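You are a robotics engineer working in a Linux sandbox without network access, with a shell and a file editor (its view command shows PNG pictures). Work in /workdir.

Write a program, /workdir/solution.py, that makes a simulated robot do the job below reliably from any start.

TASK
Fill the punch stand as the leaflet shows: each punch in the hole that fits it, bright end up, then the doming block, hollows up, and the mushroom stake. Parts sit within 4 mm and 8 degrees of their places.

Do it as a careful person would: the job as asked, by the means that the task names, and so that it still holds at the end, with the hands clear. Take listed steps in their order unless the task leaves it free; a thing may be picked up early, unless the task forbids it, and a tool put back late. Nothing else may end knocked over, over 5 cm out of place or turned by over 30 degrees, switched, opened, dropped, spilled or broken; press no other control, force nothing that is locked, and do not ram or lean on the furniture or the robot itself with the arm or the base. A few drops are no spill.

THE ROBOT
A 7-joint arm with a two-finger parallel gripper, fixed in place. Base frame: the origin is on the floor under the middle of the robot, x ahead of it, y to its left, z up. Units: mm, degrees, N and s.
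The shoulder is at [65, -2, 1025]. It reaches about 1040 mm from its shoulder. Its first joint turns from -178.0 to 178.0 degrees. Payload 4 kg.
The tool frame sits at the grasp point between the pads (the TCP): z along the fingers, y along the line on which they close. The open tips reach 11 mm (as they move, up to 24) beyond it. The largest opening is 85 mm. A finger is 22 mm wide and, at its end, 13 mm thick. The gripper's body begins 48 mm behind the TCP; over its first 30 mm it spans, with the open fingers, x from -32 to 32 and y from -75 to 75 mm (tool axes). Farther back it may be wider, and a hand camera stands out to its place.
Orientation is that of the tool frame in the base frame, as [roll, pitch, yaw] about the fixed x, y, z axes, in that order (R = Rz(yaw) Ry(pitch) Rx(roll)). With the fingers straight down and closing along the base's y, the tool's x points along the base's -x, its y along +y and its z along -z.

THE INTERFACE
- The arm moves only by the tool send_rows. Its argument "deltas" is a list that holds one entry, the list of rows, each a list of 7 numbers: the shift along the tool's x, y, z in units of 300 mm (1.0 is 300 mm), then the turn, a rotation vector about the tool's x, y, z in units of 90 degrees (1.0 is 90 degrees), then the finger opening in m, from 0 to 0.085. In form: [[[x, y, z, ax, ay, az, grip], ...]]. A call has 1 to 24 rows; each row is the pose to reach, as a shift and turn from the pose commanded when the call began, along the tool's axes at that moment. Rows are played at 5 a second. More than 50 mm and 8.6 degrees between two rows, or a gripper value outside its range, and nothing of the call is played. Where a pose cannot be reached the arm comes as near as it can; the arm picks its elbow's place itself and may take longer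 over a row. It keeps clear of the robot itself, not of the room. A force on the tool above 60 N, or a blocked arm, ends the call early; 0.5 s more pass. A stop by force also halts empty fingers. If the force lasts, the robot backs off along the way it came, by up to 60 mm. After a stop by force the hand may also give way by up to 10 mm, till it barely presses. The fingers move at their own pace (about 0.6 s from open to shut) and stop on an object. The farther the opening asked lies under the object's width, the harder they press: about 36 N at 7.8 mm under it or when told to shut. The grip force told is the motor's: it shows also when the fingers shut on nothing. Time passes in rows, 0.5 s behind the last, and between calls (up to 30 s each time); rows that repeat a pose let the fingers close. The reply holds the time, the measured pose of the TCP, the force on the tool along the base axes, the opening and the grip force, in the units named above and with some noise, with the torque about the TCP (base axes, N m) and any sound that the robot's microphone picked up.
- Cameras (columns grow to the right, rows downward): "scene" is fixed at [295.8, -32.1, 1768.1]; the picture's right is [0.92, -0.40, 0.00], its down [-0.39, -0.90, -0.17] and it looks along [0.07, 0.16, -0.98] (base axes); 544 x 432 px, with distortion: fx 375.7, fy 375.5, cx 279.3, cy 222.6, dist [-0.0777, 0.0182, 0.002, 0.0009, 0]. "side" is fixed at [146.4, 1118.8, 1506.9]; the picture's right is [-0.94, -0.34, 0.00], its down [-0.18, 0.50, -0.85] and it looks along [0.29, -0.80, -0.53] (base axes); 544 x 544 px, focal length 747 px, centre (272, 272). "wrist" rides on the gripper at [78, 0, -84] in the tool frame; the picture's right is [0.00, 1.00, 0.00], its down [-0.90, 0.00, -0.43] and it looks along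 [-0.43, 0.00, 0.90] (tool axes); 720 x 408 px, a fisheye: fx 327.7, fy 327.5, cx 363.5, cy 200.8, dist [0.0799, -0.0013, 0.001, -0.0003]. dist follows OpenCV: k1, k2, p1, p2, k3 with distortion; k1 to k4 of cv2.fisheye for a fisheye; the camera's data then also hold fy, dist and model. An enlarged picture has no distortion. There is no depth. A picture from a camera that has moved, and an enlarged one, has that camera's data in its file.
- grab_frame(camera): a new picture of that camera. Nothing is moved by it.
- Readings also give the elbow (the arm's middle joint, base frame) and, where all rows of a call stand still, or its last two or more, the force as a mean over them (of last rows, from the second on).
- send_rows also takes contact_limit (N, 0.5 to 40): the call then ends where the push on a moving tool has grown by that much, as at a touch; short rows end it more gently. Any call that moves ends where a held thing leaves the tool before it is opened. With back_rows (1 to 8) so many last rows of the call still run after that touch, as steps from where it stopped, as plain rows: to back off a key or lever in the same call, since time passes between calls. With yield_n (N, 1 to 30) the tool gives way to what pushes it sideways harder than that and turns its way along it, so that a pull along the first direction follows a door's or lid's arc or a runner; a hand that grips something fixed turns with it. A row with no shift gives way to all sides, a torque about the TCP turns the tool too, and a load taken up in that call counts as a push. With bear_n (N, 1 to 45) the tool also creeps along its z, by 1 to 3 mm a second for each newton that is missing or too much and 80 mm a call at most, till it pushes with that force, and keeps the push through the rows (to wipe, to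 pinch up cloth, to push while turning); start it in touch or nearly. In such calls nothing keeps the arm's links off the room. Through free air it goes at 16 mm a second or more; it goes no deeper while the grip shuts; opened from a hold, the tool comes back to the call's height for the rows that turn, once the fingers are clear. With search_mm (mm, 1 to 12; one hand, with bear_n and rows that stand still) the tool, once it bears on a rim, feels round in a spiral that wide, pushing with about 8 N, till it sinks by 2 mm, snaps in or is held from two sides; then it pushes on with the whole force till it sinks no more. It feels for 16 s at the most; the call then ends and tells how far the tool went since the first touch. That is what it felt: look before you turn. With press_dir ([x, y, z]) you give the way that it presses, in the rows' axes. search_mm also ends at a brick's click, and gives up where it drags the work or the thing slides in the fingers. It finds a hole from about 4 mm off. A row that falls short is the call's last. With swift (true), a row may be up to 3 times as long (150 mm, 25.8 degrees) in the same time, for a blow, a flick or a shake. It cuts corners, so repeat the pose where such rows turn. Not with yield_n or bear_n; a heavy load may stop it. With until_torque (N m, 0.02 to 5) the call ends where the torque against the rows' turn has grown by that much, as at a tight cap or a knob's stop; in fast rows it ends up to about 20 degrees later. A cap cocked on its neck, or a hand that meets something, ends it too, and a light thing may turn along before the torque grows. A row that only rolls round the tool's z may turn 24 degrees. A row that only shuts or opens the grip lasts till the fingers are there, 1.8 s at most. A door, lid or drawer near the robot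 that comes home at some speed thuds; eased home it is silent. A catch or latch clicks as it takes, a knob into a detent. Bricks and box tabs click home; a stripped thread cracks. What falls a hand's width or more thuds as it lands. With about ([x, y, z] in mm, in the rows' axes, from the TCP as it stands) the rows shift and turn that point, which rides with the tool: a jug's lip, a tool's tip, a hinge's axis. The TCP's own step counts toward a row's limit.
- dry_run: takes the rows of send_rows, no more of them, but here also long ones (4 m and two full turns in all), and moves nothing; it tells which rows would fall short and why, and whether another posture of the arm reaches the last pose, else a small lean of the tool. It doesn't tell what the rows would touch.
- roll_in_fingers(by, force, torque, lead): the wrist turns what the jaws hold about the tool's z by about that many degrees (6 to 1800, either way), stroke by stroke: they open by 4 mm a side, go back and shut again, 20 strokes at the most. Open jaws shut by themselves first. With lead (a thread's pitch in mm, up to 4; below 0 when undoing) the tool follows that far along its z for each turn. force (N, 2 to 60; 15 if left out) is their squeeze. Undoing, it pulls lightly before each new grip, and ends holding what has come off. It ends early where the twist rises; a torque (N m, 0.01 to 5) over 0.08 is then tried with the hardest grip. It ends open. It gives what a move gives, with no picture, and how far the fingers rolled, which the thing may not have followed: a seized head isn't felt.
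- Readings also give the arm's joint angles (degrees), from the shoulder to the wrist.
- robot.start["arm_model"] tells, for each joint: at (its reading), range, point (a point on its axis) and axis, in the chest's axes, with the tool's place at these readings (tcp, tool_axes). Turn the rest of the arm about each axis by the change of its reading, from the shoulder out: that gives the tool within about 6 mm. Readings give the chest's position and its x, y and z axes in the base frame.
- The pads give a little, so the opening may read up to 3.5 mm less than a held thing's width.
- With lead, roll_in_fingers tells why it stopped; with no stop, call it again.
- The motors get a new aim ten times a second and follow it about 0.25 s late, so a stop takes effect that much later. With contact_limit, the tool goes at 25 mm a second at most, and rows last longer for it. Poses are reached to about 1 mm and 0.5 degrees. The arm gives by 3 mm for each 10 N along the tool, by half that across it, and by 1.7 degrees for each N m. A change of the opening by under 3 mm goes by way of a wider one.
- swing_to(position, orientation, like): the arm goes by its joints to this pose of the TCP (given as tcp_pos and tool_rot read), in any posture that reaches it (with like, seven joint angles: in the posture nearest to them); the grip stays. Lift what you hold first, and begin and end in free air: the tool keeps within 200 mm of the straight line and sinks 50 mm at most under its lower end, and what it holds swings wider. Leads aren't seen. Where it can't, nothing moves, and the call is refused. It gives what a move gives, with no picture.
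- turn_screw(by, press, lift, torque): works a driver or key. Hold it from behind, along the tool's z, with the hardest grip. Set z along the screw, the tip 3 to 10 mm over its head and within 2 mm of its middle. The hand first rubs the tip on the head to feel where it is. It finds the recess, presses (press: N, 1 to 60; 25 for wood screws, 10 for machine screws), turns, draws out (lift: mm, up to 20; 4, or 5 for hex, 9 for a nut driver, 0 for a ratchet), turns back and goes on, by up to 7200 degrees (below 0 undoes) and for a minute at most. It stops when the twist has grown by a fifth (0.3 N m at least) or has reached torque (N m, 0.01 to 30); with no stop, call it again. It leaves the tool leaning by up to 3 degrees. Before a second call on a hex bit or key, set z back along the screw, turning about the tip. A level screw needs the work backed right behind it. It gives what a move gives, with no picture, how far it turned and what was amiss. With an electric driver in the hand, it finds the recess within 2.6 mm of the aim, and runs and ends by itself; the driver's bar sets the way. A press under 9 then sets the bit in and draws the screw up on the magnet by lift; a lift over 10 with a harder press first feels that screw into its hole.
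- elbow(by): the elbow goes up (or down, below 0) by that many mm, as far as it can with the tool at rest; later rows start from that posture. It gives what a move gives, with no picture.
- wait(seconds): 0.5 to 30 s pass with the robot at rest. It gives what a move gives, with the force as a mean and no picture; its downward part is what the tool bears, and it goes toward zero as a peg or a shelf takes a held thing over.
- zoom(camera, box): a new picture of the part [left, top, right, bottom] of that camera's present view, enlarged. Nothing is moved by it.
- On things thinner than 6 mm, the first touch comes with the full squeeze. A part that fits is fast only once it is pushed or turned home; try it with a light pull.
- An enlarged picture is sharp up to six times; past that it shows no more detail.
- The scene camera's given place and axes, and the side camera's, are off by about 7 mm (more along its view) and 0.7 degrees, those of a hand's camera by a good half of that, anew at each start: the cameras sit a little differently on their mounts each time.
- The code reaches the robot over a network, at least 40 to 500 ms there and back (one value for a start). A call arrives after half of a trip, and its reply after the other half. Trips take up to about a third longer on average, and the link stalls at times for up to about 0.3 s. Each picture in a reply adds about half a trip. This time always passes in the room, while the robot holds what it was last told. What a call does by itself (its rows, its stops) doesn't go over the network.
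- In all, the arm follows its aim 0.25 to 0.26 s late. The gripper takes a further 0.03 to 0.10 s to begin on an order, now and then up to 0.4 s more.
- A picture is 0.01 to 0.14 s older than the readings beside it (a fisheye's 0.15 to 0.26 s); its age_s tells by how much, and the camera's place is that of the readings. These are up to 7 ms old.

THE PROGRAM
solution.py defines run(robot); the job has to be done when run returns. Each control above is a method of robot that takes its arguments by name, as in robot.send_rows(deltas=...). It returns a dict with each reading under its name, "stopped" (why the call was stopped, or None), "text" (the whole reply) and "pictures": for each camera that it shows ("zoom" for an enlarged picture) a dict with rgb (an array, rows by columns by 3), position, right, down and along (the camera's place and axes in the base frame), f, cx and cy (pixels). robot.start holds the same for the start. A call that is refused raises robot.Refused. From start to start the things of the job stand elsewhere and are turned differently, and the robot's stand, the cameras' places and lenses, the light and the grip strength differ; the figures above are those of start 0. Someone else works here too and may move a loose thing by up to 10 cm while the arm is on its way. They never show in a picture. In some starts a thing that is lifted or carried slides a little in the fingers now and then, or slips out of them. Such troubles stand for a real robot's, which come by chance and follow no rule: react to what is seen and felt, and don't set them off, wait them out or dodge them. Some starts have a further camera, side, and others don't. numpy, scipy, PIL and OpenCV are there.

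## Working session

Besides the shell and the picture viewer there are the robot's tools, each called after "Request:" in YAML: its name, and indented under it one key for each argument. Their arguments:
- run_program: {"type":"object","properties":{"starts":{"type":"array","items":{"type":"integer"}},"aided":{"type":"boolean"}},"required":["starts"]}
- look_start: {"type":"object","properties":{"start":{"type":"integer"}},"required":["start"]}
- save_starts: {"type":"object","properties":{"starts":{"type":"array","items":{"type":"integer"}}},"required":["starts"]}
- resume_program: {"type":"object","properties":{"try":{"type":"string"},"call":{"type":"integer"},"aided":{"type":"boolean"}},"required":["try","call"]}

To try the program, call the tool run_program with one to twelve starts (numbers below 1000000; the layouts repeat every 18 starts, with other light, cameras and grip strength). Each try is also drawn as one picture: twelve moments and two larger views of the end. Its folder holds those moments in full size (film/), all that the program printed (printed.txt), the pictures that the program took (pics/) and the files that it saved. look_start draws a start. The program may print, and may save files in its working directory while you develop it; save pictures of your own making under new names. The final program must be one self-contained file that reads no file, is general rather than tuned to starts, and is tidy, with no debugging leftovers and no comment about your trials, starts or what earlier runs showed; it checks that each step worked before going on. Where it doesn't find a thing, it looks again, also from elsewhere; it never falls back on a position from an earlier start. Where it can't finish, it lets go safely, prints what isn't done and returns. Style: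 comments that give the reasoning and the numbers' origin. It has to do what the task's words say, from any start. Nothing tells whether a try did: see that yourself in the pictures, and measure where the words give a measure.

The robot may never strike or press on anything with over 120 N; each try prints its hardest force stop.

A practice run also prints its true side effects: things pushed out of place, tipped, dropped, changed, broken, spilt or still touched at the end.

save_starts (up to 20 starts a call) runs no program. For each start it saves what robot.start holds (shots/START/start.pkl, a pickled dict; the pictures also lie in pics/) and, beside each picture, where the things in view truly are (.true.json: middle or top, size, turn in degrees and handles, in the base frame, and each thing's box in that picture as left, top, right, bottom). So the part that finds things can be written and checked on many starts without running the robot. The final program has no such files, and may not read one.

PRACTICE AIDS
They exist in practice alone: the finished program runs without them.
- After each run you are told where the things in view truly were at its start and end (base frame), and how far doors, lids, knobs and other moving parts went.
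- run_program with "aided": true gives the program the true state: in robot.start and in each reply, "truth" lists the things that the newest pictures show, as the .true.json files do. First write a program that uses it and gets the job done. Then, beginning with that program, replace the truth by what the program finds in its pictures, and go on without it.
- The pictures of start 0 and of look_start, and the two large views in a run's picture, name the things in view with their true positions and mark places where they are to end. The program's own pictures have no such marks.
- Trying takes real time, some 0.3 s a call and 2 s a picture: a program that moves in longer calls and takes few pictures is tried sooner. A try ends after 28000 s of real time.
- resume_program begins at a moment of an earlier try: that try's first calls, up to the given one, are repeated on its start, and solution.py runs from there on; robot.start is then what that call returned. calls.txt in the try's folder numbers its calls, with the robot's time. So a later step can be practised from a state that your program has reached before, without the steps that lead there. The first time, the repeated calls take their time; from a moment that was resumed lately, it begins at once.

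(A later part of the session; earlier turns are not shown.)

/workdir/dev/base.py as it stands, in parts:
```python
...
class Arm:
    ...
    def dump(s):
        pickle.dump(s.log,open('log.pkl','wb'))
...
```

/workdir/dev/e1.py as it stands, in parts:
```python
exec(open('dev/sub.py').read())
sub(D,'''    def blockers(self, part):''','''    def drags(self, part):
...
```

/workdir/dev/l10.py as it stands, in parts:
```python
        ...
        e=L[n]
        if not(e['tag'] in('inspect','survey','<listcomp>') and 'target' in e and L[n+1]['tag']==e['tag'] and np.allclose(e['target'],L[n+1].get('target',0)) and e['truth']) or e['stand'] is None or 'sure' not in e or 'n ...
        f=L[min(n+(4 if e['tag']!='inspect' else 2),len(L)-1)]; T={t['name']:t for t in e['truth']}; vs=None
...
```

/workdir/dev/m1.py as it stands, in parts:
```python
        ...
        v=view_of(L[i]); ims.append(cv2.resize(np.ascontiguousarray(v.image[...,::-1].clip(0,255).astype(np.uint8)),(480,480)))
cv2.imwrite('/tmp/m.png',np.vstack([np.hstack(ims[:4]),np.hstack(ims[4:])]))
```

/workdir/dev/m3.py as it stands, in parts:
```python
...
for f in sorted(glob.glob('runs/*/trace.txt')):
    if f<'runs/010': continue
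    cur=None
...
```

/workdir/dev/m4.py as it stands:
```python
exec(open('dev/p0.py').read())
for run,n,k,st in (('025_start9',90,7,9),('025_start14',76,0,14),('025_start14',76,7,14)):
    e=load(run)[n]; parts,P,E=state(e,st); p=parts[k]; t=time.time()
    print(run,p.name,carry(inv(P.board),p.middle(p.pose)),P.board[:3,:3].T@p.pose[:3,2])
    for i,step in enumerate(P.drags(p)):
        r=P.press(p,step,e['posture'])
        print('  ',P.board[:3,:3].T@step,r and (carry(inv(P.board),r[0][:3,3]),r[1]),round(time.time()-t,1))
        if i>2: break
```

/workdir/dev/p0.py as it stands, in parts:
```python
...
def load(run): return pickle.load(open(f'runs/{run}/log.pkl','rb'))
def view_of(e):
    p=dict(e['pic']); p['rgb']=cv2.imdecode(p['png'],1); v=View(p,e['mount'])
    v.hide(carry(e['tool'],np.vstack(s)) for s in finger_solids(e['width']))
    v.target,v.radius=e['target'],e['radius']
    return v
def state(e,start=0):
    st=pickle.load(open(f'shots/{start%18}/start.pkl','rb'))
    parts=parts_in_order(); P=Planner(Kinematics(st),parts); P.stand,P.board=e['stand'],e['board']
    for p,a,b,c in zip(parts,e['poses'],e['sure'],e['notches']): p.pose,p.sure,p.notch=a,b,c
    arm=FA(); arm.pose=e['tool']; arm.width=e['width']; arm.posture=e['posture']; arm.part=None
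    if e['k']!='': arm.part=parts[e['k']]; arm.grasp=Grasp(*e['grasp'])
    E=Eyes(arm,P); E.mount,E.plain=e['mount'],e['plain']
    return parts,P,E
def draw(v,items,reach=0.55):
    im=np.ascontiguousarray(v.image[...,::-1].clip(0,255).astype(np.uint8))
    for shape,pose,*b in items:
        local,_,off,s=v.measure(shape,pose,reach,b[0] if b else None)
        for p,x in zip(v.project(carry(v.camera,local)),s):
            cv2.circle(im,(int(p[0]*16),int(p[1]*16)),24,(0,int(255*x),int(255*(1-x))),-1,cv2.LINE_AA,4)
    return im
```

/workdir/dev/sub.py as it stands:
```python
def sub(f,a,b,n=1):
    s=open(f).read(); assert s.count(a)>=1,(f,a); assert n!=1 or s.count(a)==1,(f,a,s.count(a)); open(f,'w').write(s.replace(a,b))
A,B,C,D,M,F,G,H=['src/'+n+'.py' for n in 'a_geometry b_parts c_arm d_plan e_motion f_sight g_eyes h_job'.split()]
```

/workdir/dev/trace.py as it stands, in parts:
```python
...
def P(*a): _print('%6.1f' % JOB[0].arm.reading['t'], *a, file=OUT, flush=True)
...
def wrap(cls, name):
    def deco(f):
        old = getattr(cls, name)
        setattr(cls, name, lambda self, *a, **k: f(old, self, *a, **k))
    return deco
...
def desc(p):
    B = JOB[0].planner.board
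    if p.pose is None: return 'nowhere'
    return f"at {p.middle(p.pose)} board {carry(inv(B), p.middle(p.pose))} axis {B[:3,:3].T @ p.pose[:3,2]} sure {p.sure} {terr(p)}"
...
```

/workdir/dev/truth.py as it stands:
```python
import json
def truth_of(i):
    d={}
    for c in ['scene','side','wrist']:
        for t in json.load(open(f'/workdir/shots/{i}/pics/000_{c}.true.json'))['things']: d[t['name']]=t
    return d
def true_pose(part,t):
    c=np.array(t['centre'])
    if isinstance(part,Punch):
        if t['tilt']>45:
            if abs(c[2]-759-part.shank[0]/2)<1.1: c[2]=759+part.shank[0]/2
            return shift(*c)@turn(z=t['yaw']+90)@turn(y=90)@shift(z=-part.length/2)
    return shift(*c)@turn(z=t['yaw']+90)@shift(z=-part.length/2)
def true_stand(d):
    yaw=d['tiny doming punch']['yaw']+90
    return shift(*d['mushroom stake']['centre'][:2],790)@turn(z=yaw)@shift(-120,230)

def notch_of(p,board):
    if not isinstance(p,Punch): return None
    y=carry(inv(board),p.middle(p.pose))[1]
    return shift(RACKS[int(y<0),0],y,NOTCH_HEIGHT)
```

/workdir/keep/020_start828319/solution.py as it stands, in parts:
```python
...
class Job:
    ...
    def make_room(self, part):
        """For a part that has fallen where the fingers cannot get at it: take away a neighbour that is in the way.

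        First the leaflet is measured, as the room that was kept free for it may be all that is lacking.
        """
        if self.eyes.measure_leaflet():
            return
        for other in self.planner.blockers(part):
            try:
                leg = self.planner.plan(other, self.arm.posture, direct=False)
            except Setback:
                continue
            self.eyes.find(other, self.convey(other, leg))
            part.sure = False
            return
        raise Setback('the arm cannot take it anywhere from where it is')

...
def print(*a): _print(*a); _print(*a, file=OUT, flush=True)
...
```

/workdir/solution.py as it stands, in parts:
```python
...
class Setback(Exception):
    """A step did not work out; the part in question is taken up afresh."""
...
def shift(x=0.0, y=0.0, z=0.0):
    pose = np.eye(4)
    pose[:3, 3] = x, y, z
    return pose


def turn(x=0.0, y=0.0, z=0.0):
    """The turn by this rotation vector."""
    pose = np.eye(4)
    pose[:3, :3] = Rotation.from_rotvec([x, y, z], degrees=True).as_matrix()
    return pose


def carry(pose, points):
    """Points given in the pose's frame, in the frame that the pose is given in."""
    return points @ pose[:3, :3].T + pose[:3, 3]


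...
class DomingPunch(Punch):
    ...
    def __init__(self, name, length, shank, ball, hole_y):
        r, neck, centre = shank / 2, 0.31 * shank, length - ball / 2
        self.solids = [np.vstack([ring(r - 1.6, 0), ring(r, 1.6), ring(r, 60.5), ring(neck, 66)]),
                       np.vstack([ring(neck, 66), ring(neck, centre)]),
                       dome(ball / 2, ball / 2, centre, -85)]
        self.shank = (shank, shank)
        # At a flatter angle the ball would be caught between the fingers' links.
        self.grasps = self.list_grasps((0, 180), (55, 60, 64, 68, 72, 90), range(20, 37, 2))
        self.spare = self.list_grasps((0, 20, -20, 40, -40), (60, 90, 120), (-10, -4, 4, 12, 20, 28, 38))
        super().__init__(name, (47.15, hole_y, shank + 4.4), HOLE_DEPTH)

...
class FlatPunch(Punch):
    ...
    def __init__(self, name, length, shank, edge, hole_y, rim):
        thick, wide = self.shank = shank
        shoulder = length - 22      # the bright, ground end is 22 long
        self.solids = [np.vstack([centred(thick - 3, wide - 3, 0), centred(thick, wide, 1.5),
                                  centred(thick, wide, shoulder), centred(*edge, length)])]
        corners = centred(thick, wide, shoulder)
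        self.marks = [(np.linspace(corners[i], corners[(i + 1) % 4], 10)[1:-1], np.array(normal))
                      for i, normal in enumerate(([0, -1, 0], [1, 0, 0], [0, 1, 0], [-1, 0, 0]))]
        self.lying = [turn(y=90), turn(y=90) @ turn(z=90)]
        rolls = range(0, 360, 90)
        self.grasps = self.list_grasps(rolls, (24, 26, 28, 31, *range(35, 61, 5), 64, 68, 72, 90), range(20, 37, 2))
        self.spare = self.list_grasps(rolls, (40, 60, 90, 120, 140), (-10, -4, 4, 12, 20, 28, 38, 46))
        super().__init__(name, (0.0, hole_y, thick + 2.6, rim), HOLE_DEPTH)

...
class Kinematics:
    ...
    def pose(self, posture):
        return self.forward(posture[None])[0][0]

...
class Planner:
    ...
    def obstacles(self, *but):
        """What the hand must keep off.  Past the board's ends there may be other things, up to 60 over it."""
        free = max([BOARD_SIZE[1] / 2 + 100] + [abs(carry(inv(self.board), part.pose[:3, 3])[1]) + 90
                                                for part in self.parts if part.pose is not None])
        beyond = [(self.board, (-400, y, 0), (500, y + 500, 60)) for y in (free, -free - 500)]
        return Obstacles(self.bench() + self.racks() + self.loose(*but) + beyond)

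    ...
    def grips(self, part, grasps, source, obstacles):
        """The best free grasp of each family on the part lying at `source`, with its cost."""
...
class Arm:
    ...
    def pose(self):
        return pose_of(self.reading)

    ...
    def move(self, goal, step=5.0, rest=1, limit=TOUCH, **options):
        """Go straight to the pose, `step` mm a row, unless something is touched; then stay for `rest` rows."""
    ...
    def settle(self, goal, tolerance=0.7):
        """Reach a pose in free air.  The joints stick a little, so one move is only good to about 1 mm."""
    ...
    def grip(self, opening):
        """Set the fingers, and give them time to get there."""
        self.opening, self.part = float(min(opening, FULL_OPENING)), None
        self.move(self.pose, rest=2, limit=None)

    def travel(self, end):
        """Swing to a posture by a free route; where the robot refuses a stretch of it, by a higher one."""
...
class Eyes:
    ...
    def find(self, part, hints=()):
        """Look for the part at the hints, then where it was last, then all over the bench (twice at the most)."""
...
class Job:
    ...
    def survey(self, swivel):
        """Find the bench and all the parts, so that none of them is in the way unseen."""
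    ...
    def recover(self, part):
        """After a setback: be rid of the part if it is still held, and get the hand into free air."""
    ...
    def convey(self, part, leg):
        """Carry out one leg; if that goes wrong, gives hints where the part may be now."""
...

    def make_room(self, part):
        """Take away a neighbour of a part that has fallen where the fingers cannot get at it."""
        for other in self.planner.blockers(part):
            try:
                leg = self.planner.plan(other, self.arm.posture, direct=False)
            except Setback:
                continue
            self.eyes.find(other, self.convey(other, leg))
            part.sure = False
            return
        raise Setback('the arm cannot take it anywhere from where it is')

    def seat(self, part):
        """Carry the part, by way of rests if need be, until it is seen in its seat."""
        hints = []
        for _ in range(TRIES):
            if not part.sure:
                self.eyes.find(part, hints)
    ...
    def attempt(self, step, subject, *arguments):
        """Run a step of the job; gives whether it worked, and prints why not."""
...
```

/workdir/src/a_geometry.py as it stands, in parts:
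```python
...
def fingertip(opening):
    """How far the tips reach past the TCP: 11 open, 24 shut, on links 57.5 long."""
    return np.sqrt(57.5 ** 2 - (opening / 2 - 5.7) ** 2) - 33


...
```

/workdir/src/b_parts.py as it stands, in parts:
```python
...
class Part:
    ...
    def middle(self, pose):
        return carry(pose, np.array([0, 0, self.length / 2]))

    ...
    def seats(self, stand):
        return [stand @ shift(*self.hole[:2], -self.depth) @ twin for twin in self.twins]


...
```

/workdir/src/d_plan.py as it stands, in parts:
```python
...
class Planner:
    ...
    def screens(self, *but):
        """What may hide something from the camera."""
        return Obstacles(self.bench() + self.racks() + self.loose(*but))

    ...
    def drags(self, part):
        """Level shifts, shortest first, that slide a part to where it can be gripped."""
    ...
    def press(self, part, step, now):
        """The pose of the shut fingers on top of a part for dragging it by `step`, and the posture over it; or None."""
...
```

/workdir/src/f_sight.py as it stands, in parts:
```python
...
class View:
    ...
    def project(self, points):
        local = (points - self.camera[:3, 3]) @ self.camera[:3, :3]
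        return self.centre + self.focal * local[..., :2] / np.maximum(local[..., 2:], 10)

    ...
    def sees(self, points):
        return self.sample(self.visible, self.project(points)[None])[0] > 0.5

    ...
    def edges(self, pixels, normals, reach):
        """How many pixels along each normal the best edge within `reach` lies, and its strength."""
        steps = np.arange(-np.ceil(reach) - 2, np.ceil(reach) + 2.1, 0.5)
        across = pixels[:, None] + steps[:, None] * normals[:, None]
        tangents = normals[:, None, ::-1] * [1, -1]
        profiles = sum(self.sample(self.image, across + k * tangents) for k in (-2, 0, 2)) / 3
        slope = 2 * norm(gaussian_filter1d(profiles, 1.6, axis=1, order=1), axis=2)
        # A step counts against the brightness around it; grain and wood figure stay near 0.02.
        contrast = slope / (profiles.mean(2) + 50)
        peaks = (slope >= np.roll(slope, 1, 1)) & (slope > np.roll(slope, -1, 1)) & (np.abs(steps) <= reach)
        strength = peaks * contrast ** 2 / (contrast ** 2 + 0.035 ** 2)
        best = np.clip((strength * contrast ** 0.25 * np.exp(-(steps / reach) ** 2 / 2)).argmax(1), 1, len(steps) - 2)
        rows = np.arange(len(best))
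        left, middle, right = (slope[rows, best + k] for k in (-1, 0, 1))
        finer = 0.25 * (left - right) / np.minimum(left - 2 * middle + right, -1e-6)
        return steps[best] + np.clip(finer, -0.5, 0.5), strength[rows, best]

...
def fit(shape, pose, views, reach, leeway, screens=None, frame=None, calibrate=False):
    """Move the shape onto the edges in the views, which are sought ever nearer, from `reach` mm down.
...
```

```bash
cd /workdir; cat > dev/e2.py <<'E'
exec(open('dev/sub.py').read())
sub(B,"(-10, -4, 4, 12, 20, 28, 38))","(-10, -4, 4, 12, 20, 28, 38, 47))")
sub(B,"(-10, -4, 4, 12, 20, 28, 38, 46))","(-10, -4, 4, 12, 20, 28, 38, 46, 55))")
sub(H,'''        First the leaflet is measured, as the room that was kept free for it may be all that is lacking.
        """''','''        First the leaflet is measured, as the room that was kept free for it may be all that is lacking.
        If it is the stand or a rail that is in the way, the part itself is dragged out.
        """''')
sub(H,'''            part.sure = False
            return
        raise Setback('the arm cannot take it anywhere from where it is')
''','''            part.sure = False
            return
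        for step in self.planner.drags(part):
            if press := self.planner.press(part, step, self.arm.posture):
                self.attempt(self.drag, part, step, *press)
                self.recover(part)
                return
        raise Setback('the arm cannot take it anywhere from where it is')
''')
sub(H,'''    def make_room(self, part):''','''    def drag(self, part, step, pose, before):
        """Set the shut fingers down on the part, and slide it along under them."""
        arm, part.sure = self.arm, False
        arm.travel(before)
        arm.grip(0)
        arm.settle(shift(z=12) @ pose)
        arm.move(shift(z=-8) @ pose, step=2, limit=4)
        arm.move(shift(*step) @ arm.pose, limit=None, bear_n=8)
        part.pose = shift(*step) @ part.pose

    def make_room(self, part):''')
E
python3 dev/e2.py; export OMP_NUM_THREADS=1 OPENBLAS_NUM_THREADS=1; python3 dev/m4.py; python3 -V
cat > dev/hard2.py <<'E'

@wrap(Job,'drag')
def _(old,self,part,step,pose,before):
    P('DRAG',desc(part),'by',self.planner.board[:3,:3].T@step); old(self,part,step,pose,before); P(' dragged',self.arm.reading['tcp_pos'],'from',pose[:3,3],'F',self.arm.reading['force'])
def _run(robot):
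    job=Job(robot); job.survey(0); pl,ey,arm=job.planner,job.eyes,job.arm
    def rest(p,x,y,z,way,lying):
        r=pl.board@shift(x,y)@turn(z=way)@lying@shift(z=-p.length/2)
        return shift(z=pl.board[2,3]+z-carry(r,np.vstack(p.solids))[:,2].min())@r
    def take(p,goals):
        ob=pl.obstacles(p); grips=pl.grips(p,p.grasps,p.pose,ob)+[(c,g._replace(family=(*g.family,'spare'))) for c,g in pl.grips(p,p.spare,p.pose,ob)]
        leg=pl.leg(p,p.pose,grips,[g@t for g in goals for t in (p.twins if not p.is_round else [turn()])],False,arm.posture)
        P('SETUP',leg and leg.grasp.family)
        if leg is None: return False
        ey.find(p,job.convey(p,leg)); return True
    for k,y in ((7,0),(0,40),(4,80)):
        p=job.parts[k]
        take(p,[rest(p,120,y,0,w,p.lying[0]) for w in (90,270)])
        for step in (np.array([0,-40,0]),):
            step=pl.board[:3,:3]@step; press=pl.press(p,step,arm.posture)
            job.drag(p,step,*press); job.recover(p); ey.find(p); P('NOW',desc(p))
E
cat src/*.py dev/trace.py dev/hard2.py > solution.py
```

```text
025_start9 broad planisher [-14.4 346.4  11. ] [-0.6  0.8 -0. ]
   [ 19.2 -23.   -0. ] (array([  7.6, 320.1,  46.5]), array([ 38.8,  47. ,  -1.4,  71.8,   1.1,  61.1, 139.9])) 0.1
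   [30.  0. -0.] (array([  7.6, 320.1,  46.5]), array([ 38.8,  47. ,  -1.4,  71.8,   1.1,  61.1, 139.9])) 0.2
   [ 21.2 -21.2  -0. ] (array([  7.6, 320.1,  46.5]), array([ 38.8,  47. ,  -1.4,  71.8,   1.1,  61.1, 139.9])) 0.2
   [ 28.9 -34.5  -0. ] (array([  7.6, 320.1,  46.5]), array([ 38.8,  47. ,  -1.4,  71.8,   1.1,  61.1, 139.9])) 0.3
025_start14 tiny doming punch [-32.6 135.2   5.3] [1.  0.2 0. ]
   [-75.  -0.  -0.] (array([-50. , 135.9,  36.6]), array([  -8.1,   46.5,    0.3,   74.9,   -0.3,   58.6, -126.4])) 0.5
   [-90.  -0.  -0.] (array([-50. , 135.9,  36.6]), array([  -8.1,   46.5,    0.3,   74.9,   -0.3,   58.6, -126.4])) 0.7
   [103.1  19.9  -0. ] (array([-33.3, 139.2,  37.1]), array([  -8.9,   48.4,    0.1,   70.8,   -0.1,   60.8, -125.8])) 0.8
   [-105.   -0.   -0.] (array([-50. , 135.9,  36.6]), array([  -8.1,   46.5,    0.3,   74.9,   -0.3,   58.6, -126.4])) 1.0
025_start14 broad planisher [-54.4 249.    4.2] [ 0.1  1.  -0. ]
   [  0. 105.  -0.] (array([-54.4, 249. ,  32.9]), array([  0.3,  56.4,   0.7,  54.3,  -0.6,  69.4, 135.4])) 0.5
Python 3.13.15
```

Request:
run_program:
  starts: [14]
  aided: true

```text
start 14: the program ran to its end; ended at 868 s after 378 calls; force stops 0; side effects: none; picture: runs/026_start14/film.png
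truly, at the start (base frame, mm): medium doming punch middle [767.0, 50.0, 767.0], turned -135.0 degrees; narrow liner middle [725.0, 26.0, 763.0], turned 45.0 degrees; broad planisher middle [697.0, -13.0, 763.0], turned -135.0 degrees; tiny doming punch middle [663.0, -49.0, 764.0], turned -135.0 degrees; wide liner middle [404.0, -306.0, 765.0], turned -135.0 degrees; big doming punch middle [359.0, -332.0, 769.0], turned 45.0 degrees; slim planisher middle [334.0, -372.0, 762.0], turned -135.0 degrees; small doming punch middle [292.0, -399.0, 765.0], turned 45.0 degrees; doming block middle [609.0, -337.0, 758.0], turned -138.0 degrees; mushroom stake middle [473.0, -442.0, 791.0], turned -135.0 degrees; punch stand middle [551.0, -194.0, 767.0], turned -135.0 degrees; green work board middle [569.0, -212.0, 749.0], turned -135.0 degrees; leaflet middle [810.0, -411.0, 863.0], turned -139.0 degrees
truly, at the end (base frame, mm): medium doming punch middle [767.0, 50.0, 767.0], turned -135.0 degrees; narrow liner middle [725.0, 26.0, 763.0], turned 45.0 degrees; broad planisher middle [353.0, -499.0, 749.0], turned -44.0 degrees; tiny doming punch middle [659.0, -293.0, 751.0], turned -45.0 degrees; wide liner middle [404.0, -306.0, 765.0], turned -135.0 degrees; big doming punch middle [359.0, -332.0, 769.0], turned 45.0 degrees; slim planisher middle [334.0, -372.0, 762.0], turned -135.0 degrees; small doming punch middle [292.0, -399.0, 765.0], turned 45.0 degrees; doming block middle [608.0, -338.0, 758.0], turned -137.0 degrees; mushroom stake middle [473.0, -442.0, 791.0], turned -135.0 degrees; blue name plate middle [899.0, 168.0, 766.0], turned -135.0 degrees; red name plate middle [933.0, 134.0, 766.0], turned -135.0 degrees; plate block middle [933.0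, 134.0, 740.0], turned -135.0 degrees; yellow name plate middle [967.0, 100.0, 766.0], turned -135.0 degrees
Traceback (most recent call last):
  File "solution.py", line 1765, in run
    try: _run(robot)
         ~~~~^^^^^^^
  File "solution.py", line 1796, in _run
    job.drag(p,step,*press); job.recover(p); ey.find(p); P('NOW',desc(p))
                                             ~~~~~~~^^^
  File "solution.py", line 1401, in find
    raise Setback('it cannot be found')
<run_path>.Setback: it cannot be found
```

```bash
cd /workdir; cp bak/final_c.py solution.py; cut -c1-220 runs/026_start14/trace.txt | sed -n 12,90p; python3 - <<'E'
import cv2,numpy as np
im=cv2.imread('runs/026_start14/film.png'); print(im.shape)
E
```

```text
          doming block [(240, 0.88, 214), (240, 0.88, 214)] at [ 607.8 -337.7  757.4] board [116.8 -60.5  12.9] axis [ 0. -0.  1.] sure True err [-1.2 -0.7 -0.6] tilt 0 yaw -138.0
 144.7 recognise #13 [ 472.9 -442.5  769.5] 18 fits 0 s
          mushroom sta [(107, 0.86, 99), (107, 0.86, 99)] at [ 472.5 -442.3  790.3] board [  94.7 -230.2   45.5] axis [-0. -0.  1.] sure True err [-0.5 -0.3 -0.7] tilt 0 yaw -135.0
 144.7 SETUP (0, 120, False, 28, 'spare')
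 153.6   confirm #15 ok 0.97 129 [-0.1  0.4  0. ] [ 0.   0.7 -0.1] err [-1.3 -1.   0. ] tilt 90 yaw -135.0
 161.7   lifted w 22.0 of 22 [ 0.7  0.  -0.4] [-0.  -0.1  0. ]
 183.8   grasp #16 86 q0 0.70 q1 0.63 best 0.89 [-2.5  0.1 -1.1] [-0.   6.9  0.7] w 22.0 err [0.4 0.2 1.6] tilt -> err [ 0.  -0.  -0.6] tilt 96 yaw -44.0
 183.8 REPLAN broad planisher REST (0, 120, False, 28, 'spare') tip [-5.5 37.7] cost 3.1 short 0.0 [-44.  59.  -5.  62. -30.  61. 102.] [-77.  64.  -6.  58. -27.  79. 128.] 2 s
 196.3   grasp #18 1 q0 0.94 q1 0.94 best 0.94 [ 0.1 -0.2  0.1] [0.  0.2 0.1] w 22.0 err [-0.3 -0.2 -1.1] t -> err [-0.2 -0.5 -1.1] tilt 89 yaw -45.0
 199.2   lowered True short 0.0 left [ 0.3 -0.6 -0.2] F [-0.7, 0.8, 2.9]
 213.1 recognise #19 [ 377.4 -474.5  769.5] 26 fits 0 s
          broad planis [(208, 0.86, 134), (207, 0.85, 134)] at [ 376.6 -475.   748.1] board [  49.7 -320.9    3.3] axis [0. 1. 0.] sure True err [-1.4  0.  -0.9] tilt 90 yaw -45.0
 213.1 DRAG at [ 376.6 -475.   748.1] board [  49.7 -320.9    3.3] axis [0. 1. 0.] sure True err [-1.4  0.  -0.9] tilt 90 yaw -45.0 by [ -0. -40.   0.]
 238.2   stop send_rows stopped in row 9: the force on the tool changed by as much as was asked; the commanded pose now lies on the ro [352.5, -499.0, 777.8] F [-0.1, 0.5, 0.5] 
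 240.8  dragged [323.7, -528.2, 769.0] from [ 352.4 -499.1  778.1] F [-1.0, -1.3, 2.1]
 256.8 recognise #21 [ 348.4 -503.3  769.5] 14 fits 0 s
          broad planis [(206, 0.9, 114), (203, 0.91, 105)] at [ 352.3 -499.2  748.7] board [  49.5 -355.2    3.8] axis [-0.  1.  0.] sure True err [-0.7 -0.2 -0.3] tilt 90 yaw -44.0
 256.8 NOW at [ 352.3 -499.2  748.7] board [  49.5 -355.2    3.8] axis [-0.  1.  0.] sure True err [-0.7 -0.2 -0.3] tilt 90 yaw -44.0
 256.8 SETUP (0, 120, False, 38, 'spare')
 266.0   confirm #23 ok 0.91 65 [-0.4  0.4  0.2] [-0.   0.2 -0. ] err [-1.3 -0.4 -0.2] tilt 90 yaw -135.0
 274.2   lifted w 9.7 of 10 [-0.5  0.  -0.1] [-0.   0.2  0. ]
 289.1   grasp #24 86 q0 0.62 q1 0.64 best 0.64 [-0.3 -0.1  0.3] [ 0.1  0.2 -0.1] w 9.7 err [-0.1 -0.4 -0.2] t -> err [ 0.  -0.5  0.2] tilt 90 yaw -45.0
 294.8   lowered True short 4.0 left [ 0.5 -0.4  4. ] F [-0.9, -0.3, 0.1]
 319.5 recognise #26 [ 681.  -268.7  769.5] 60 fits 2 s
          tiny doming  [(44, 0.59, 65), (44, 0.59, 65)] at [ 681.  -269.5  750.4] board [120.5  39.4   6. ] axis [-0.  1.  0.] sure False err [-1.  -0.5 -0.6] tilt 89 yaw -44.0
 347.3 recognise #28 [ 681.  -269.5  750.4] 58 fits 2 s
          tiny doming  [(80, 0.75, 78), (80, 0.75, 77)] at [ 680.9 -269.4  750.5] board [120.4  39.5   6.1] axis [-0.  1.  0.] sure True err [-1.1 -0.4 -0.5] tilt 89 yaw -44.0
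 347.3 DRAG at [ 680.9 -269.4  750.5] board [120.4  39.5   6.1] axis [-0.  1.  0.] sure True err [-1.1 -0.4 -0.5] tilt 89 yaw -44.0 by [ -0. -40.   0.]
 365.9   stop send_rows stopped in row 11: the force on the tool changed by as much as was asked; the commanded pose now lies on the r [670.0, -281.6, 779.2] F [-0.5, 0.9, 0.6] 
 368.3  dragged [646.8, -307.8, 778.9] from [ 669.  -281.5  781.2] F [4.0, 1.5, 7.6]
 386.4 recognise #30 [ 652.7 -297.7  769.5] 56 fits 2 s
          tiny doming  [(61, 0.64, 67), (61, 0.64, 67)] NOT FOUND
 395.9 recognise #32 [ 575.1 -346.8  769.5] 78 fits 2 s
          tiny doming  [(41, 0.6, 50), (40, 0.55, 71)] NOT FOUND
 411.0 recognise #34 [ 702.1 -219.2  769.5] 60 fits 2 s
          tiny doming  [(35, 0.53, 66), (35, 0.53, 66)] NOT FOUND
 427.3 recognise #36 [ 440.5 -212.7  769.5] 68 fits 3 s
          tiny doming  [(36, 0.7, 33), (35, 0.7, 41)] NOT FOUND
 448.2 recognise #38 [567.4 -85.2 769.5] 58 fits 2 s
          tiny doming  [(44, 0.79, 33), (44, 0.79, 33)] at [425.4 -85.6 733.3] board [-190.4  -10.5  -11.3] axis [ 0.  -1.   0.1] sure False err [-233.6  207.4  -17.7] tilt 89 yaw -45.0
 469.1 recognise #40 [425.4 -85.6 733.3] 78 fits 3 s
          tiny doming  [(54, 0.82, 52), (53, 0.81, 52)] NOT FOUND
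 485.6 recognise #42 [425.4 -85.6 733.3] 78 fits 3 s
          tiny doming  [(53, 0.85, 46), (53, 0.84, 45)] at [ 501.  -115.5  767.5] board [-115.7   21.6   23. ] axis [ 0. -1. -0.] sure False err [-158.   177.5   16.5] tilt 89 yaw -45.0
 551.0 recognise #46 [ 603.9 -558.8  769.5] 52 fits 2 s
          tiny doming  [(19, 0.53, 21), (19, 0.53, 21)] NOT FOUND
 571.1 recognise #48 [ 914.3 -247.   769.5] 52 fits 2 s
          tiny doming  [(40, 0.68, 48), (40, 0.68, 48)] NOT FOUND
 590.4 recognise #50 [ 448.2 -474.4  769.5] 100 fits 3 s
          tiny doming  [(37, 0.73, 36), (24, 0.52, 47)] NOT FOUND
 607.4 recognise #52 [829.1 -91.6 769.5] 76 fits 3 s
          tiny doming  [(43, 0.8, 37), (42, 0.8, 37)] NOT FOUND
 627.9 recognise #54 [ 313.5 -340.3  769.5] 92 fits 3 s
          tiny doming  [(46, 0.61, 66), (45, 0.61, 64)] NOT FOUND
 639.2 recognise #56 [694.4  42.4 769.5] 92 fits 3 s
          tiny doming  [(85, 0.8, 75), (81, 0.78, 75)] NOT FOUND
 672.5 recognise #58 [ 242.4 -199.1  769.5] 52 fits 2 s
          tiny doming  [(35, 0.56, 43), (34, 0.56, 42)] NOT FOUND
 689.1 recognise #60 [552.8 112.8 769.5] 76 fits 3 s
          tiny doming  [(46, 0.6, 58), (44, 0.58, 52)] NOT FOUND
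 710.6 recognise #62 [ 476.9 -686.4  769.5] 52 fits 2 s
          tiny doming  [(0, 0.0, 0), (0, 0.0, 0)] NOT FOUND
 733.6 recognise #64 [1041.3 -119.4  769.5] 28 fits 1 s
          tiny doming  [(46, 0.61, 68), (46, 0.57, 71)] NOT FOUND
 745.7 recognise #66 [ 321.2 -601.9  769.5] 52 fits 2 s
          tiny doming  [(26, 0.58, 40), (26, 0.58, 40)] NOT FOUND
 774.5 recognise #68 [956.1  36.  769.5] 68 fits 2 s
          tiny doming  [(41, 0.78, 42), (41, 0.78, 42)] NOT FOUND
 794.3 recognise #70 [ 186.5 -467.9  769.5] 76 fits 2 s
          tiny doming  [(56, 0.86, 45), (55, 0.86, 44)] NOT FOUND
 812.1 recognise #72 [821.4 170.  769.5] 76 fits 2 s
          tiny doming  [(46, 0.57, 63), (38, 0.54, 60)] NOT FOUND
 848.8 recognise #74 [ 115.5 -326.7  769.5] 52 fits 2 s
          tiny doming  [(57, 0.68, 49), (54, 0.67, 49)] NOT FOUND
 865.9 recognise #76 [679.8 240.4 769.5] 52 fits 2 s
          tiny doming  [(43, 0.56, 57), (37, 0.53, 56)] NOT FOUND
Traceback (most recent call last):
  File "solution.py", line 1765, in run
    try: _run(robot)
(1000, 1280, 3)
```

View /workdir/runs/026_start14/film.png

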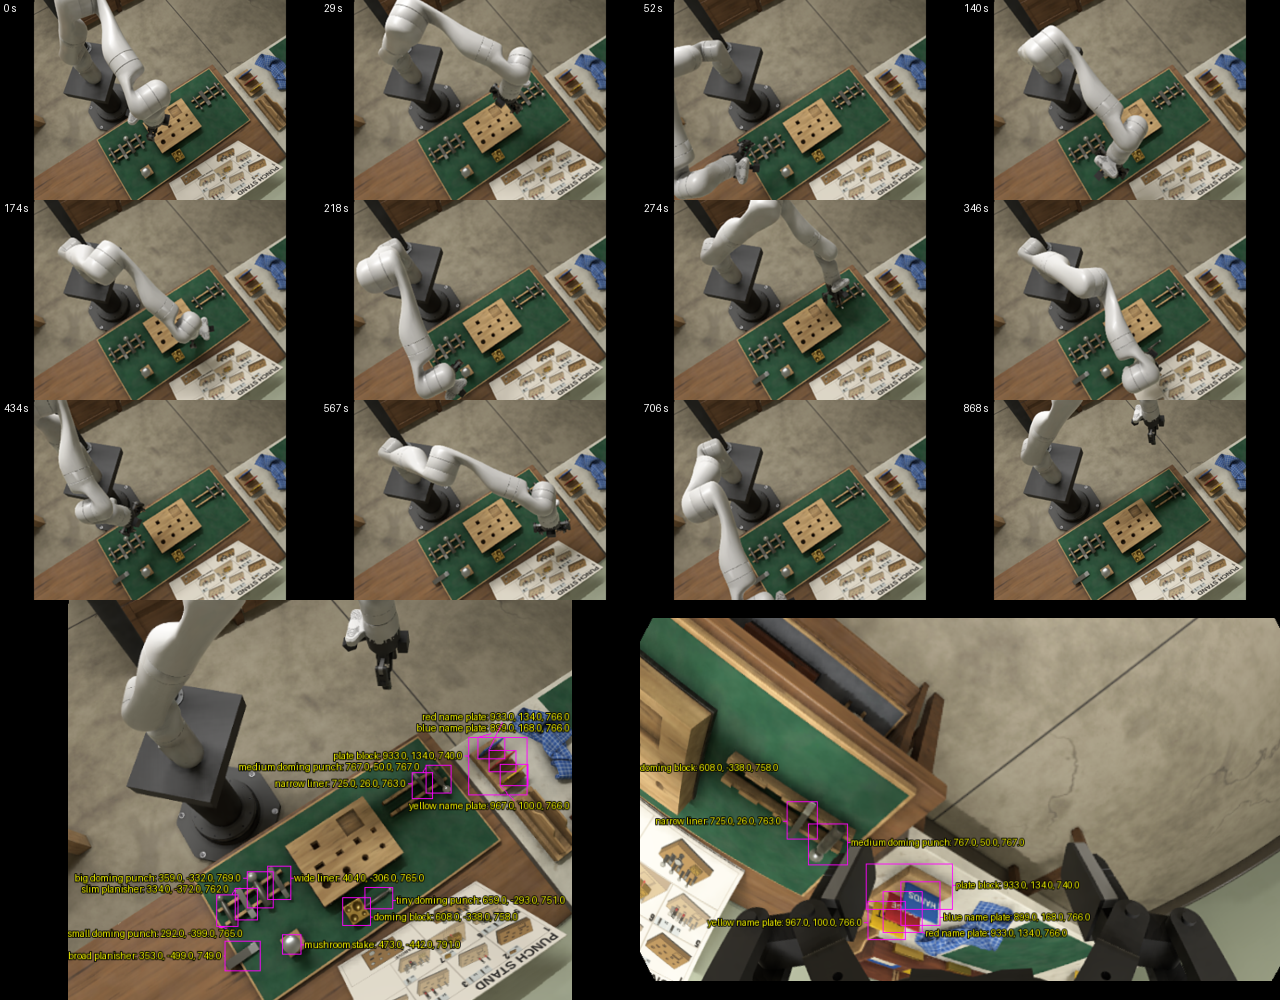

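```bash
cd /workdir; export OMP_NUM_THREADS=1 OPENBLAS_NUM_THREADS=1; cat > dev/m5.py <<'E'
exec(open('dev/p0.py').read())
L=load('026_start14'); ims=[]
for n in (26,28,30):
    parts,P,E=state(L[n],14); p=parts[0]; vs=[view_of(L[n]),view_of(L[n+1])]
    t=[t for t in L[n]['truth'] if t['name']==p.name][0]
    m=fit(p,true_pose(p,t),vs,3,[3]*6,P.screens(p)); print(n,m.score,m.quality,m.support,m.ends,m.count,p.middle(m.pose)-t['centre'])
    for v in vs:
        c=v.project(p.middle(m.pose)).astype(int); r=int(60*v.focal/norm(v.camera[:3,3]-p.middle(m.pose)))
        a=np.ascontiguousarray(v.image[...,::-1].clip(0,255).astype(np.uint8)); b=draw(v,[(p,m.pose,P.screens(p))])
        cut=lambda im: cv2.resize(cv2.getRectSubPix(im,(2*r,2*r),(float(c[0]),float(c[1]))),(320,320))
        ims.append(np.vstack([cut(a),cut(b)]))
cv2.imwrite('/tmp/m.png',np.hstack(ims))
E
python3 dev/m5.py
```

```text
26 43.51469898223877 0.5900205248828538 66.55213 14.244908431994185 229 [-0.8 -0.3 -0.7]
28 71.56308507919312 0.7152558873666015 77.318 14.444464216040421 227 [-1.1 -0.4 -0.5]
30 59.85591632127762 0.634729089456446 65.07276 15.524332435902261 255 [-0.1 -0.6 -0.4]
```

View /tmp/m.png

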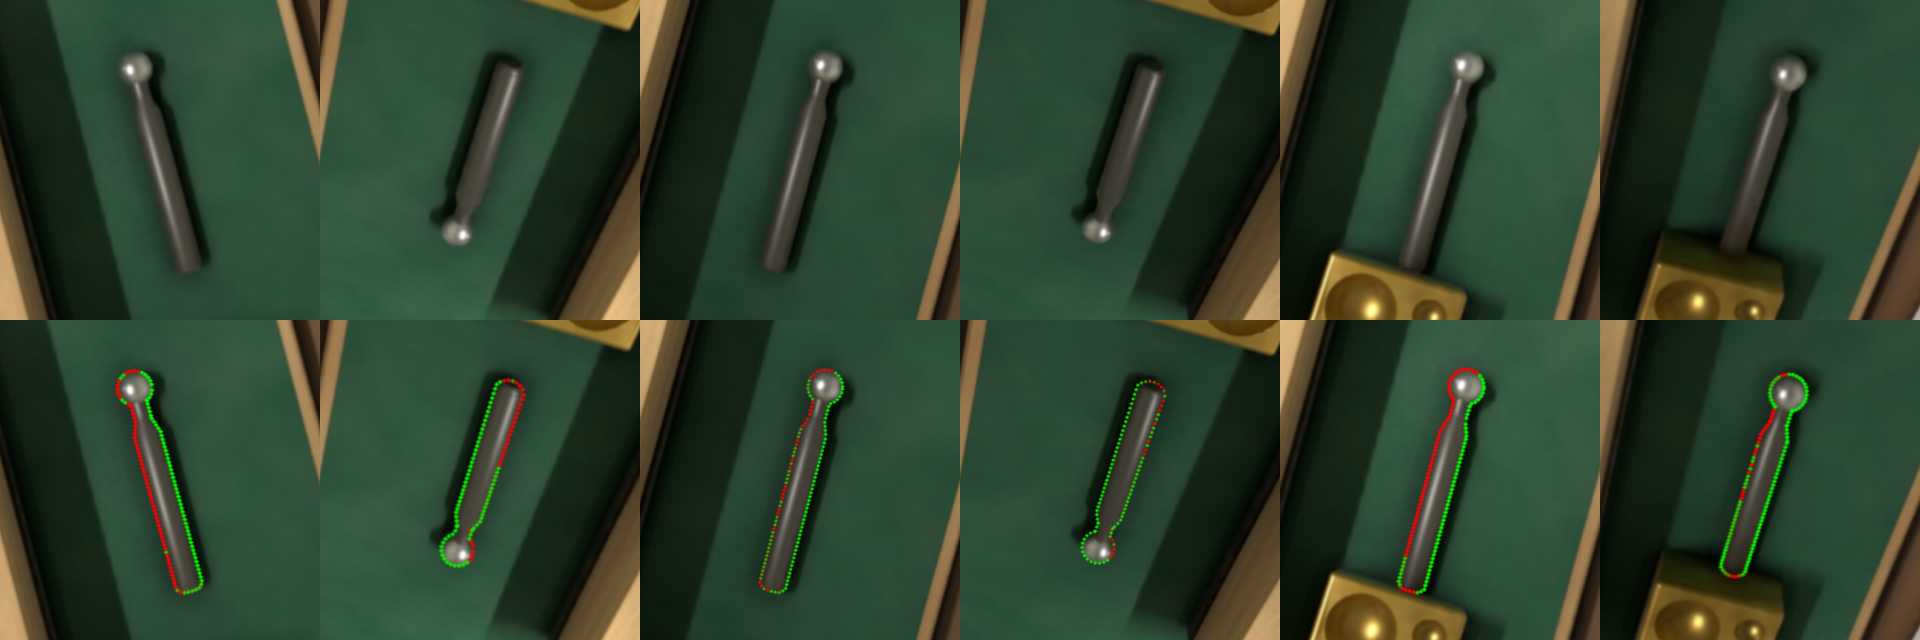

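```bash
cd /workdir; export OMP_NUM_THREADS=1 OPENBLAS_NUM_THREADS=1; cat dev/l9.py; cat > dev/m6.py <<'E'
exec(open('dev/p0.py').read())
src=open('src/f_sight.py').read()
assert "slope = 2 * norm(gaussian_filter1d(profiles, 1.6, axis=1, order=1), axis=2)" in src
src=src.replace("slope = 2 * norm(gaussian_filter1d(profiles, 1.6, axis=1, order=1), axis=2)","g = gaussian_filter1d(profiles, 1.6, axis=1, order=1); m = g.mean(2, keepdims=True); slope = 2 * norm(K[0] * m + K[1] * (g - m), axis=2)")
K=[1,1]; exec(src)
KS=[(1,1),(1,2),(0.8,2.2),(1,3),(0.6,2.4)]
out=[]
runs=sorted(f.split('/')[1] for f in glob.glob('runs/*/log.pkl') if f>'runs/010')[int(sys.argv[1])::2]
for run in runs:
    L=load(run); n=0; seen=set()
    while n<len(L)-2:
        e=L[n]
        if e['tag'] in('inspect','survey','<listcomp>') and L[n+1]['tag']==e['tag'] and 'target' in e and e['stand'] is not None and np.allclose(e['target'],L[n+1].get('target',0)) and e['truth']:
            T={t['name']:t for t in e['truth']}; vs=None
            nxt=L[min(n+2,len(L)-1)] if e['tag']=='inspect' else L[min(n+4,len(L)-1)]
            parts,P,E=state(nxt,0); P.leaflet=P.board@shift(900)
            for k,p in enumerate(parts):
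                t=T.get(p.name)
                if not t or p.pose is None: continue
                c=np.array(t['centre']); key=(k,*np.round(c/3),*np.round(e['target'][:2]/40))
                if key in seen or norm(p.middle(p.pose)-c)>3.5: continue
                vs=vs or [view_of(e),view_of(L[n+1])]
                if not all(v.sees(c[None])[0] for v in vs): continue
                seen.add(key); sc=P.screens(p); z=c[2]-P.board[2,3]
                cat='seat' if norm(c[:2]-p.middle(p.seats(P.stand)[0])[:2])<4 else 'mat' if z<p.width/2+2 or k>7 else 'rack'
                if cat!='mat' and (n+k)%3: continue
                row=dict(run=run,n=n,k=k,cat=cat,r=[])
                for K[:] in KS:
                    m=fit(p,p.pose,vs,2,[2]*6,sc); w=[]
                    for o in parts[:8] if k<8 else ():
                        if o is not p and abs(o.width-p.width)<6.5:
                            x=fit(o,p.pose@shift(z=(p.length-o.length)/2),vs,3,[3]*6,sc); w.append((x.score,x.quality))
                    row['r'].append((m.score,m.quality,*(p.middle(m.pose)-c),*(max(w) if w else (0,0))))
                out.append(row)
            n+=1
        n+=1
pickle.dump(out,open(f'/tmp/m6_{sys.argv[1]}.pkl','wb'))
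E
(timeout 570 python3 dev/m6.py 0 & timeout 570 python3 dev/m6.py 1; wait); cat > dev/m7.py <<'E'
import pickle,numpy as np
np.set_printoptions(precision=2,suppress=True,linewidth=170)
R=sum((pickle.load(open(f'/tmp/m6_{i}.pkl','rb')) for i in (0,1)),[])
for cat in ('mat','rack','seat'):
  for nm,ks in (('round',range(4)),('flat',range(4,8)),('block',[8]),('stake',[9])):
    A=np.array([r['r'] for r in R if r['cat']==cat and r['k'] in ks])
    if not len(A): continue
    print(cat,nm,len(A))
    for i in range(A.shape[1]):
        a=A[:,i]; print('   q',np.percentile(a[:,1],[0,5,20,50]),'err',np.sqrt((a[:,2:5]**2).mean(0)),'wrong q',np.percentile(a[:,6],[50,95,100]),'margin',np.percentile(a[:,0]-a[:,5],[0,5,50]).round())
E
python3 dev/m7.py
```

```text
# false finds: parts that are out of view, sought in logged pairs
exec(open('dev/p0.py').read())
N=0
for run in '023_start3 020_start828319 011_start57 012_start71'.split():
    L=load(run); n=0; T={t['name']:t for e in L for t in e['truth'] or [] if t['name']=='leaflet'}
    while n<len(L)-1:
        e=L[n]; T.update({t['name']:t for t in e['truth'] or []})
        if e['tag']=='inspect' and L[n+1]['tag']=='inspect' and np.allclose(e['target'],L[n+1]['target']):
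            vs=[view_of(e),view_of(L[n+1])]
            for k in ((n//2*3)%10,(n//2*3+5)%10):
                parts,P,E=state(e,0); p=parts[k]
                if p.name not in T: continue
                c=np.array(T[p.name]['centre'])
                if norm(c[:2]-e['target'][:2])<260: continue
                p.pose=None; p.sure=False; N+=1
                if 'leaflet' in T and n%4<2: t=T['leaflet']; P.leaflet=shift(*t['centre'])@turn(z=t['yaw']+90)@shift(-93,0,-133)
                if E.recognise([vs],[p]): print('FALSE',run,n,p.name,p.sure,carry(inv(P.board),p.middle(p.pose)),flush=True)
            n+=1
        n+=1
    print(run,N,flush=True)
mat round 5
   q [0.6  0.61 0.64 0.71] err [1.14 0.68 0.75] wrong q [0.54 0.58 0.58] margin [ 0.  6. 33.]
   q [0.79 0.79 0.8  0.83] err [1.14 0.7  0.65] wrong q [0.59 0.63 0.64] margin [26. 26. 33.]
   q [0.79 0.8  0.83 0.85] err [1.15 0.71 0.61] wrong q [0.59 0.63 0.63] margin [26. 26. 36.]
   q [0.81 0.82 0.86 0.88] err [1.15 0.71 0.6 ] wrong q [0.62 0.66 0.66] margin [16. 18. 34.]
   q [0.77 0.78 0.82 0.85] err [1.16 0.7  0.55] wrong q [0.58 0.62 0.62] margin [24. 24. 41.]
mat flat 15
   q [0.74 0.8  0.84 0.9 ] err [0.66 0.41 0.48] wrong q [0.57 0.72 0.72] margin [ 73.  78. 134.]
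   q [0.77 0.8  0.85 0.91] err [0.6  0.36 0.45] wrong q [0.56 0.72 0.73] margin [ 81.  81. 138.]
   q [0.76 0.79 0.84 0.9 ] err [0.6  0.37 0.45] wrong q [0.54 0.7  0.71] margin [ 82.  84. 138.]
   q [0.79 0.81 0.85 0.92] err [0.59 0.36 0.44] wrong q [0.54 0.72 0.73] margin [ 84.  87. 142.]
   q [0.74 0.76 0.82 0.88] err [0.61 0.37 0.44] wrong q [0.51 0.69 0.7 ] margin [ 82.  84. 134.]
mat block 86
   q [0.74 0.8  0.84 0.88] err [0.56 0.55 0.56] wrong q [0. 0. 0.] margin [ 93. 122. 235.]
   q [0.79 0.83 0.86 0.9 ] err [0.56 0.55 0.56] wrong q [0. 0. 0.] margin [116. 135. 243.]
   q [0.77 0.81 0.86 0.89] err [0.56 0.55 0.56] wrong q [0. 0. 0.] margin [121. 136. 240.]
   q [0.79 0.83 0.88 0.91] err [0.56 0.55 0.56] wrong q [0. 0. 0.] margin [129. 138. 248.]
   q [0.75 0.8  0.85 0.88] err [0.56 0.54 0.55] wrong q [0. 0. 0.] margin [122. 135. 231.]
mat stake 69
   q [0.67 0.77 0.82 0.86] err [0.45 0.49 0.59] wrong q [0. 0. 0.] margin [ 51.  67. 114.]
   q [0.73 0.82 0.87 0.9 ] err [0.45 0.49 0.59] wrong q [0. 0. 0.] margin [ 57.  75. 125.]
   q [0.71 0.83 0.85 0.9 ] err [0.45 0.49 0.59] wrong q [0. 0. 0.] margin [ 56.  75. 124.]
   q [0.76 0.87 0.89 0.93] err [0.45 0.48 0.59] wrong q [0. 0. 0.] margin [ 60.  79. 130.]
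   q [0.68 0.82 0.85 0.89] err [0.45 0.48 0.59] wrong q [0. 0. 0.] margin [ 55.  73. 122.]
rack round 53
   q [0.78 0.79 0.81 0.85] err [0.47 0.4  0.48] wrong q [0.52 0.6  0.72] margin [11. 57. 79.]
   q [0.82 0.83 0.85 0.87] err [0.47 0.4  0.47] wrong q [0.55 0.64 0.74] margin [15. 50. 80.]
   q [0.8  0.81 0.84 0.86] err [0.47 0.4  0.47] wrong q [0.53 0.6  0.71] margin [19. 54. 80.]
   q [0.83 0.85 0.86 0.88] err [0.47 0.4  0.48] wrong q [0.56 0.65 0.74] margin [18. 50. 76.]
   q [0.76 0.79 0.82 0.84] err [0.47 0.4  0.48] wrong q [0.52 0.58 0.68] margin [22. 53. 80.]
rack flat 99
   q [0.73 0.81 0.84 0.88] err [0.41 0.51 0.53] wrong q [0.59 0.69 0.77] margin [ 35.  76. 117.]
   q [0.75 0.84 0.87 0.9 ] err [0.41 0.51 0.52] wrong q [0.61 0.69 0.78] margin [ 45.  77. 125.]
   q [0.74 0.84 0.87 0.89] err [0.41 0.51 0.52] wrong q [0.6  0.68 0.77] margin [ 46.  80. 128.]
   q [0.75 0.86 0.89 0.92] err [0.41 0.51 0.52] wrong q [0.62 0.71 0.81] margin [ 41.  76. 127.]
   q [0.71 0.82 0.85 0.88] err [0.41 0.51 0.53] wrong q [0.57 0.68 0.75] margin [ 48.  80. 133.]
seat round 54
   q [0.65 0.77 0.82 0.86] err [0.64 0.57 0.8 ] wrong q [0.49 0.57 0.82] margin [ 9. 32. 51.]
   q [0.72 0.82 0.87 0.9 ] err [0.64 0.57 0.81] wrong q [0.51 0.58 0.82] margin [10. 34. 55.]
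   q [0.68 0.8  0.85 0.89] err [0.64 0.57 0.81] wrong q [0.48 0.57 0.8 ] margin [ 9. 37. 57.]
   q [0.7  0.83 0.89 0.91] err [0.64 0.57 0.81] wrong q [0.5  0.59 0.83] margin [ 8. 35. 55.]
   q [0.69 0.79 0.83 0.87] err [0.64 0.58 0.68] wrong q [0.45 0.53 0.77] margin [10. 33. 58.]
seat flat 48
   q [0.7  0.78 0.81 0.83] err [0.56 0.52 0.73] wrong q [0.54 0.73 0.89] margin [-0. 20. 46.]
   q [0.75 0.8  0.83 0.86] err [0.58 0.51 0.73] wrong q [0.53 0.73 0.83] margin [ 1. 20. 48.]
   q [0.73 0.78 0.8  0.84] err [0.57 0.52 0.73] wrong q [0.51 0.69 0.8 ] margin [ 2. 19. 47.]
   q [0.77 0.82 0.84 0.87] err [0.57 0.52 0.73] wrong q [0.54 0.74 0.83] margin [ 2. 19. 49.]
   q [0.71 0.75 0.77 0.81] err [0.61 0.57 0.71] wrong q [0.49 0.67 0.78] margin [ 3. 18. 45.]
seat block 8
   q [0.81 0.83 0.87 0.87] err [0.51 0.73 0.83] wrong q [0. 0. 0.] margin [122. 140. 181.]
   q [0.82 0.83 0.85 0.88] err [0.52 0.71 0.77] wrong q [0. 0. 0.] margin [125. 138. 183.]
   q [0.8  0.8  0.82 0.87] err [0.52 0.7  0.81] wrong q [0. 0. 0.] margin [116. 129. 181.]
   q [0.81 0.82 0.84 0.89] err [0.53 0.69 0.82] wrong q [0. 0. 0.] margin [127. 136. 193.]
   q [0.75 0.76 0.8  0.85] err [0.53 0.64 0.81] wrong q [0. 0. 0.] margin [104. 116. 173.]
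seat stake 13
   q [0.78 0.78 0.8  0.84] err [0.45 0.43 0.5 ] wrong q [0. 0. 0.] margin [53. 75. 98.]
   q [0.82 0.83 0.85 0.87] err [0.45 0.44 0.54] wrong q [0. 0. 0.] margin [ 54.  80. 110.]
   q [0.82 0.83 0.84 0.88] err [0.45 0.44 0.57] wrong q [0. 0. 0.] margin [ 51.  79. 111.]
   q [0.85 0.86 0.88 0.91] err [0.45 0.45 0.57] wrong q [0. 0. 0.] margin [ 55.  85. 117.]
   q [0.81 0.82 0.83 0.87] err [0.46 0.44 0.59] wrong q [0. 0. 0.] margin [ 48.  78. 109.]
```

```bash
cd /workdir; export OMP_NUM_THREADS=1 OPENBLAS_NUM_THREADS=1; cp src/f_sight.py /tmp/f_old.py; cat > dev/e3.py <<'E'
exec(open('dev/sub.py').read())
sub(F,'''        slope = 2 * norm(gaussian_filter1d(profiles, 1.6, axis=1, order=1), axis=2)
''','''        change = gaussian_filter1d(profiles, 1.6, axis=1, order=1)
        # Colour counts double: dark steel is no brighter than the mat, and highlights are false edges in grey.
        slope = 2 * norm(2 * change - change.mean(2, keepdims=True), axis=2)
''')
E
python3 dev/e3.py; cat > dev/m8.py <<'E'
# in-hand first fit, stand check and confirm on logged pictures: old against new edges
exec(open('dev/p0.py').read())
if sys.argv[1]=='old': exec(open('/tmp/f_old.py').read())
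G=[];S=[];Cf=[];S2=[]
for run in sorted(f.split('/')[1] for f in glob.glob('runs/*/log.pkl') if f>'runs/011'):
    for n,e in enumerate(load(run)):
        if not e['truth']: continue
        T={t['name']:t for t in e['truth']}
        if e['tag']=='aim' and e['k']!='':
            parts,P,E=state(e,0); p=parts[e['k']]; v=view_of(e)
            if p.name not in T: continue
            c=np.array(T[p.name]['centre'])
            if norm(p.middle(p.pose)-c)<2.5:
                m=fit(p,p.pose,[v],1.5,(1,.5,1,.7,1,1),P.screens(p),e['tool']@shift(z=fingertip(e['width'])-9)); G.append((m.quality,*(p.middle(m.pose)-c)))
            if n%3==0:
              for d,o in ((0,S),(17,S2)):
                m=fit(E.stand,P.stand@shift(d,d*.7),[v],2,(1,1,.1,.01,.01,.3),P.screens())
                if m.count>=30: o.append(m.quality)
        if e['tag']=='confirm':
            parts,P,E=state(e,0); p=min((p for p in parts if p.pose is not None),key=lambda p:norm(p.middle(p.pose)-e['target']))
            if p.name in T and norm(p.middle(p.pose)-T[p.name]['centre'])<2.5:
                v=view_of(e); sc=P.screens(p)
                Cf.append((max(fit(p,p.pose,[v],r,[r/2]*6,sc).quality for r in (1.5,3)),max(fit(p,shift(9,7)@p.pose,[v],r,[r/2]*6,sc).quality for r in (1.5,3))))
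np.set_printoptions(precision=2)
G=np.array(G);Cf=np.array(Cf); pc=lambda a,q=(0,2,10,30,50): np.percentile(a,q)
print(sys.argv[1],'hand',len(G),pc(G[:,0]),np.sqrt((G[:,1:]**2).mean(0)),'\n stand',pc(S),'moved',pc(S2,(50,90,98,100)),'\n confirm',len(Cf),pc(Cf[:,0]),'moved',pc(Cf[:,1],(50,90,98,100)))
E
(timeout 570 python3 dev/m8.py old & timeout 570 python3 dev/m8.py new; wait)
```

```text
(no output)
```

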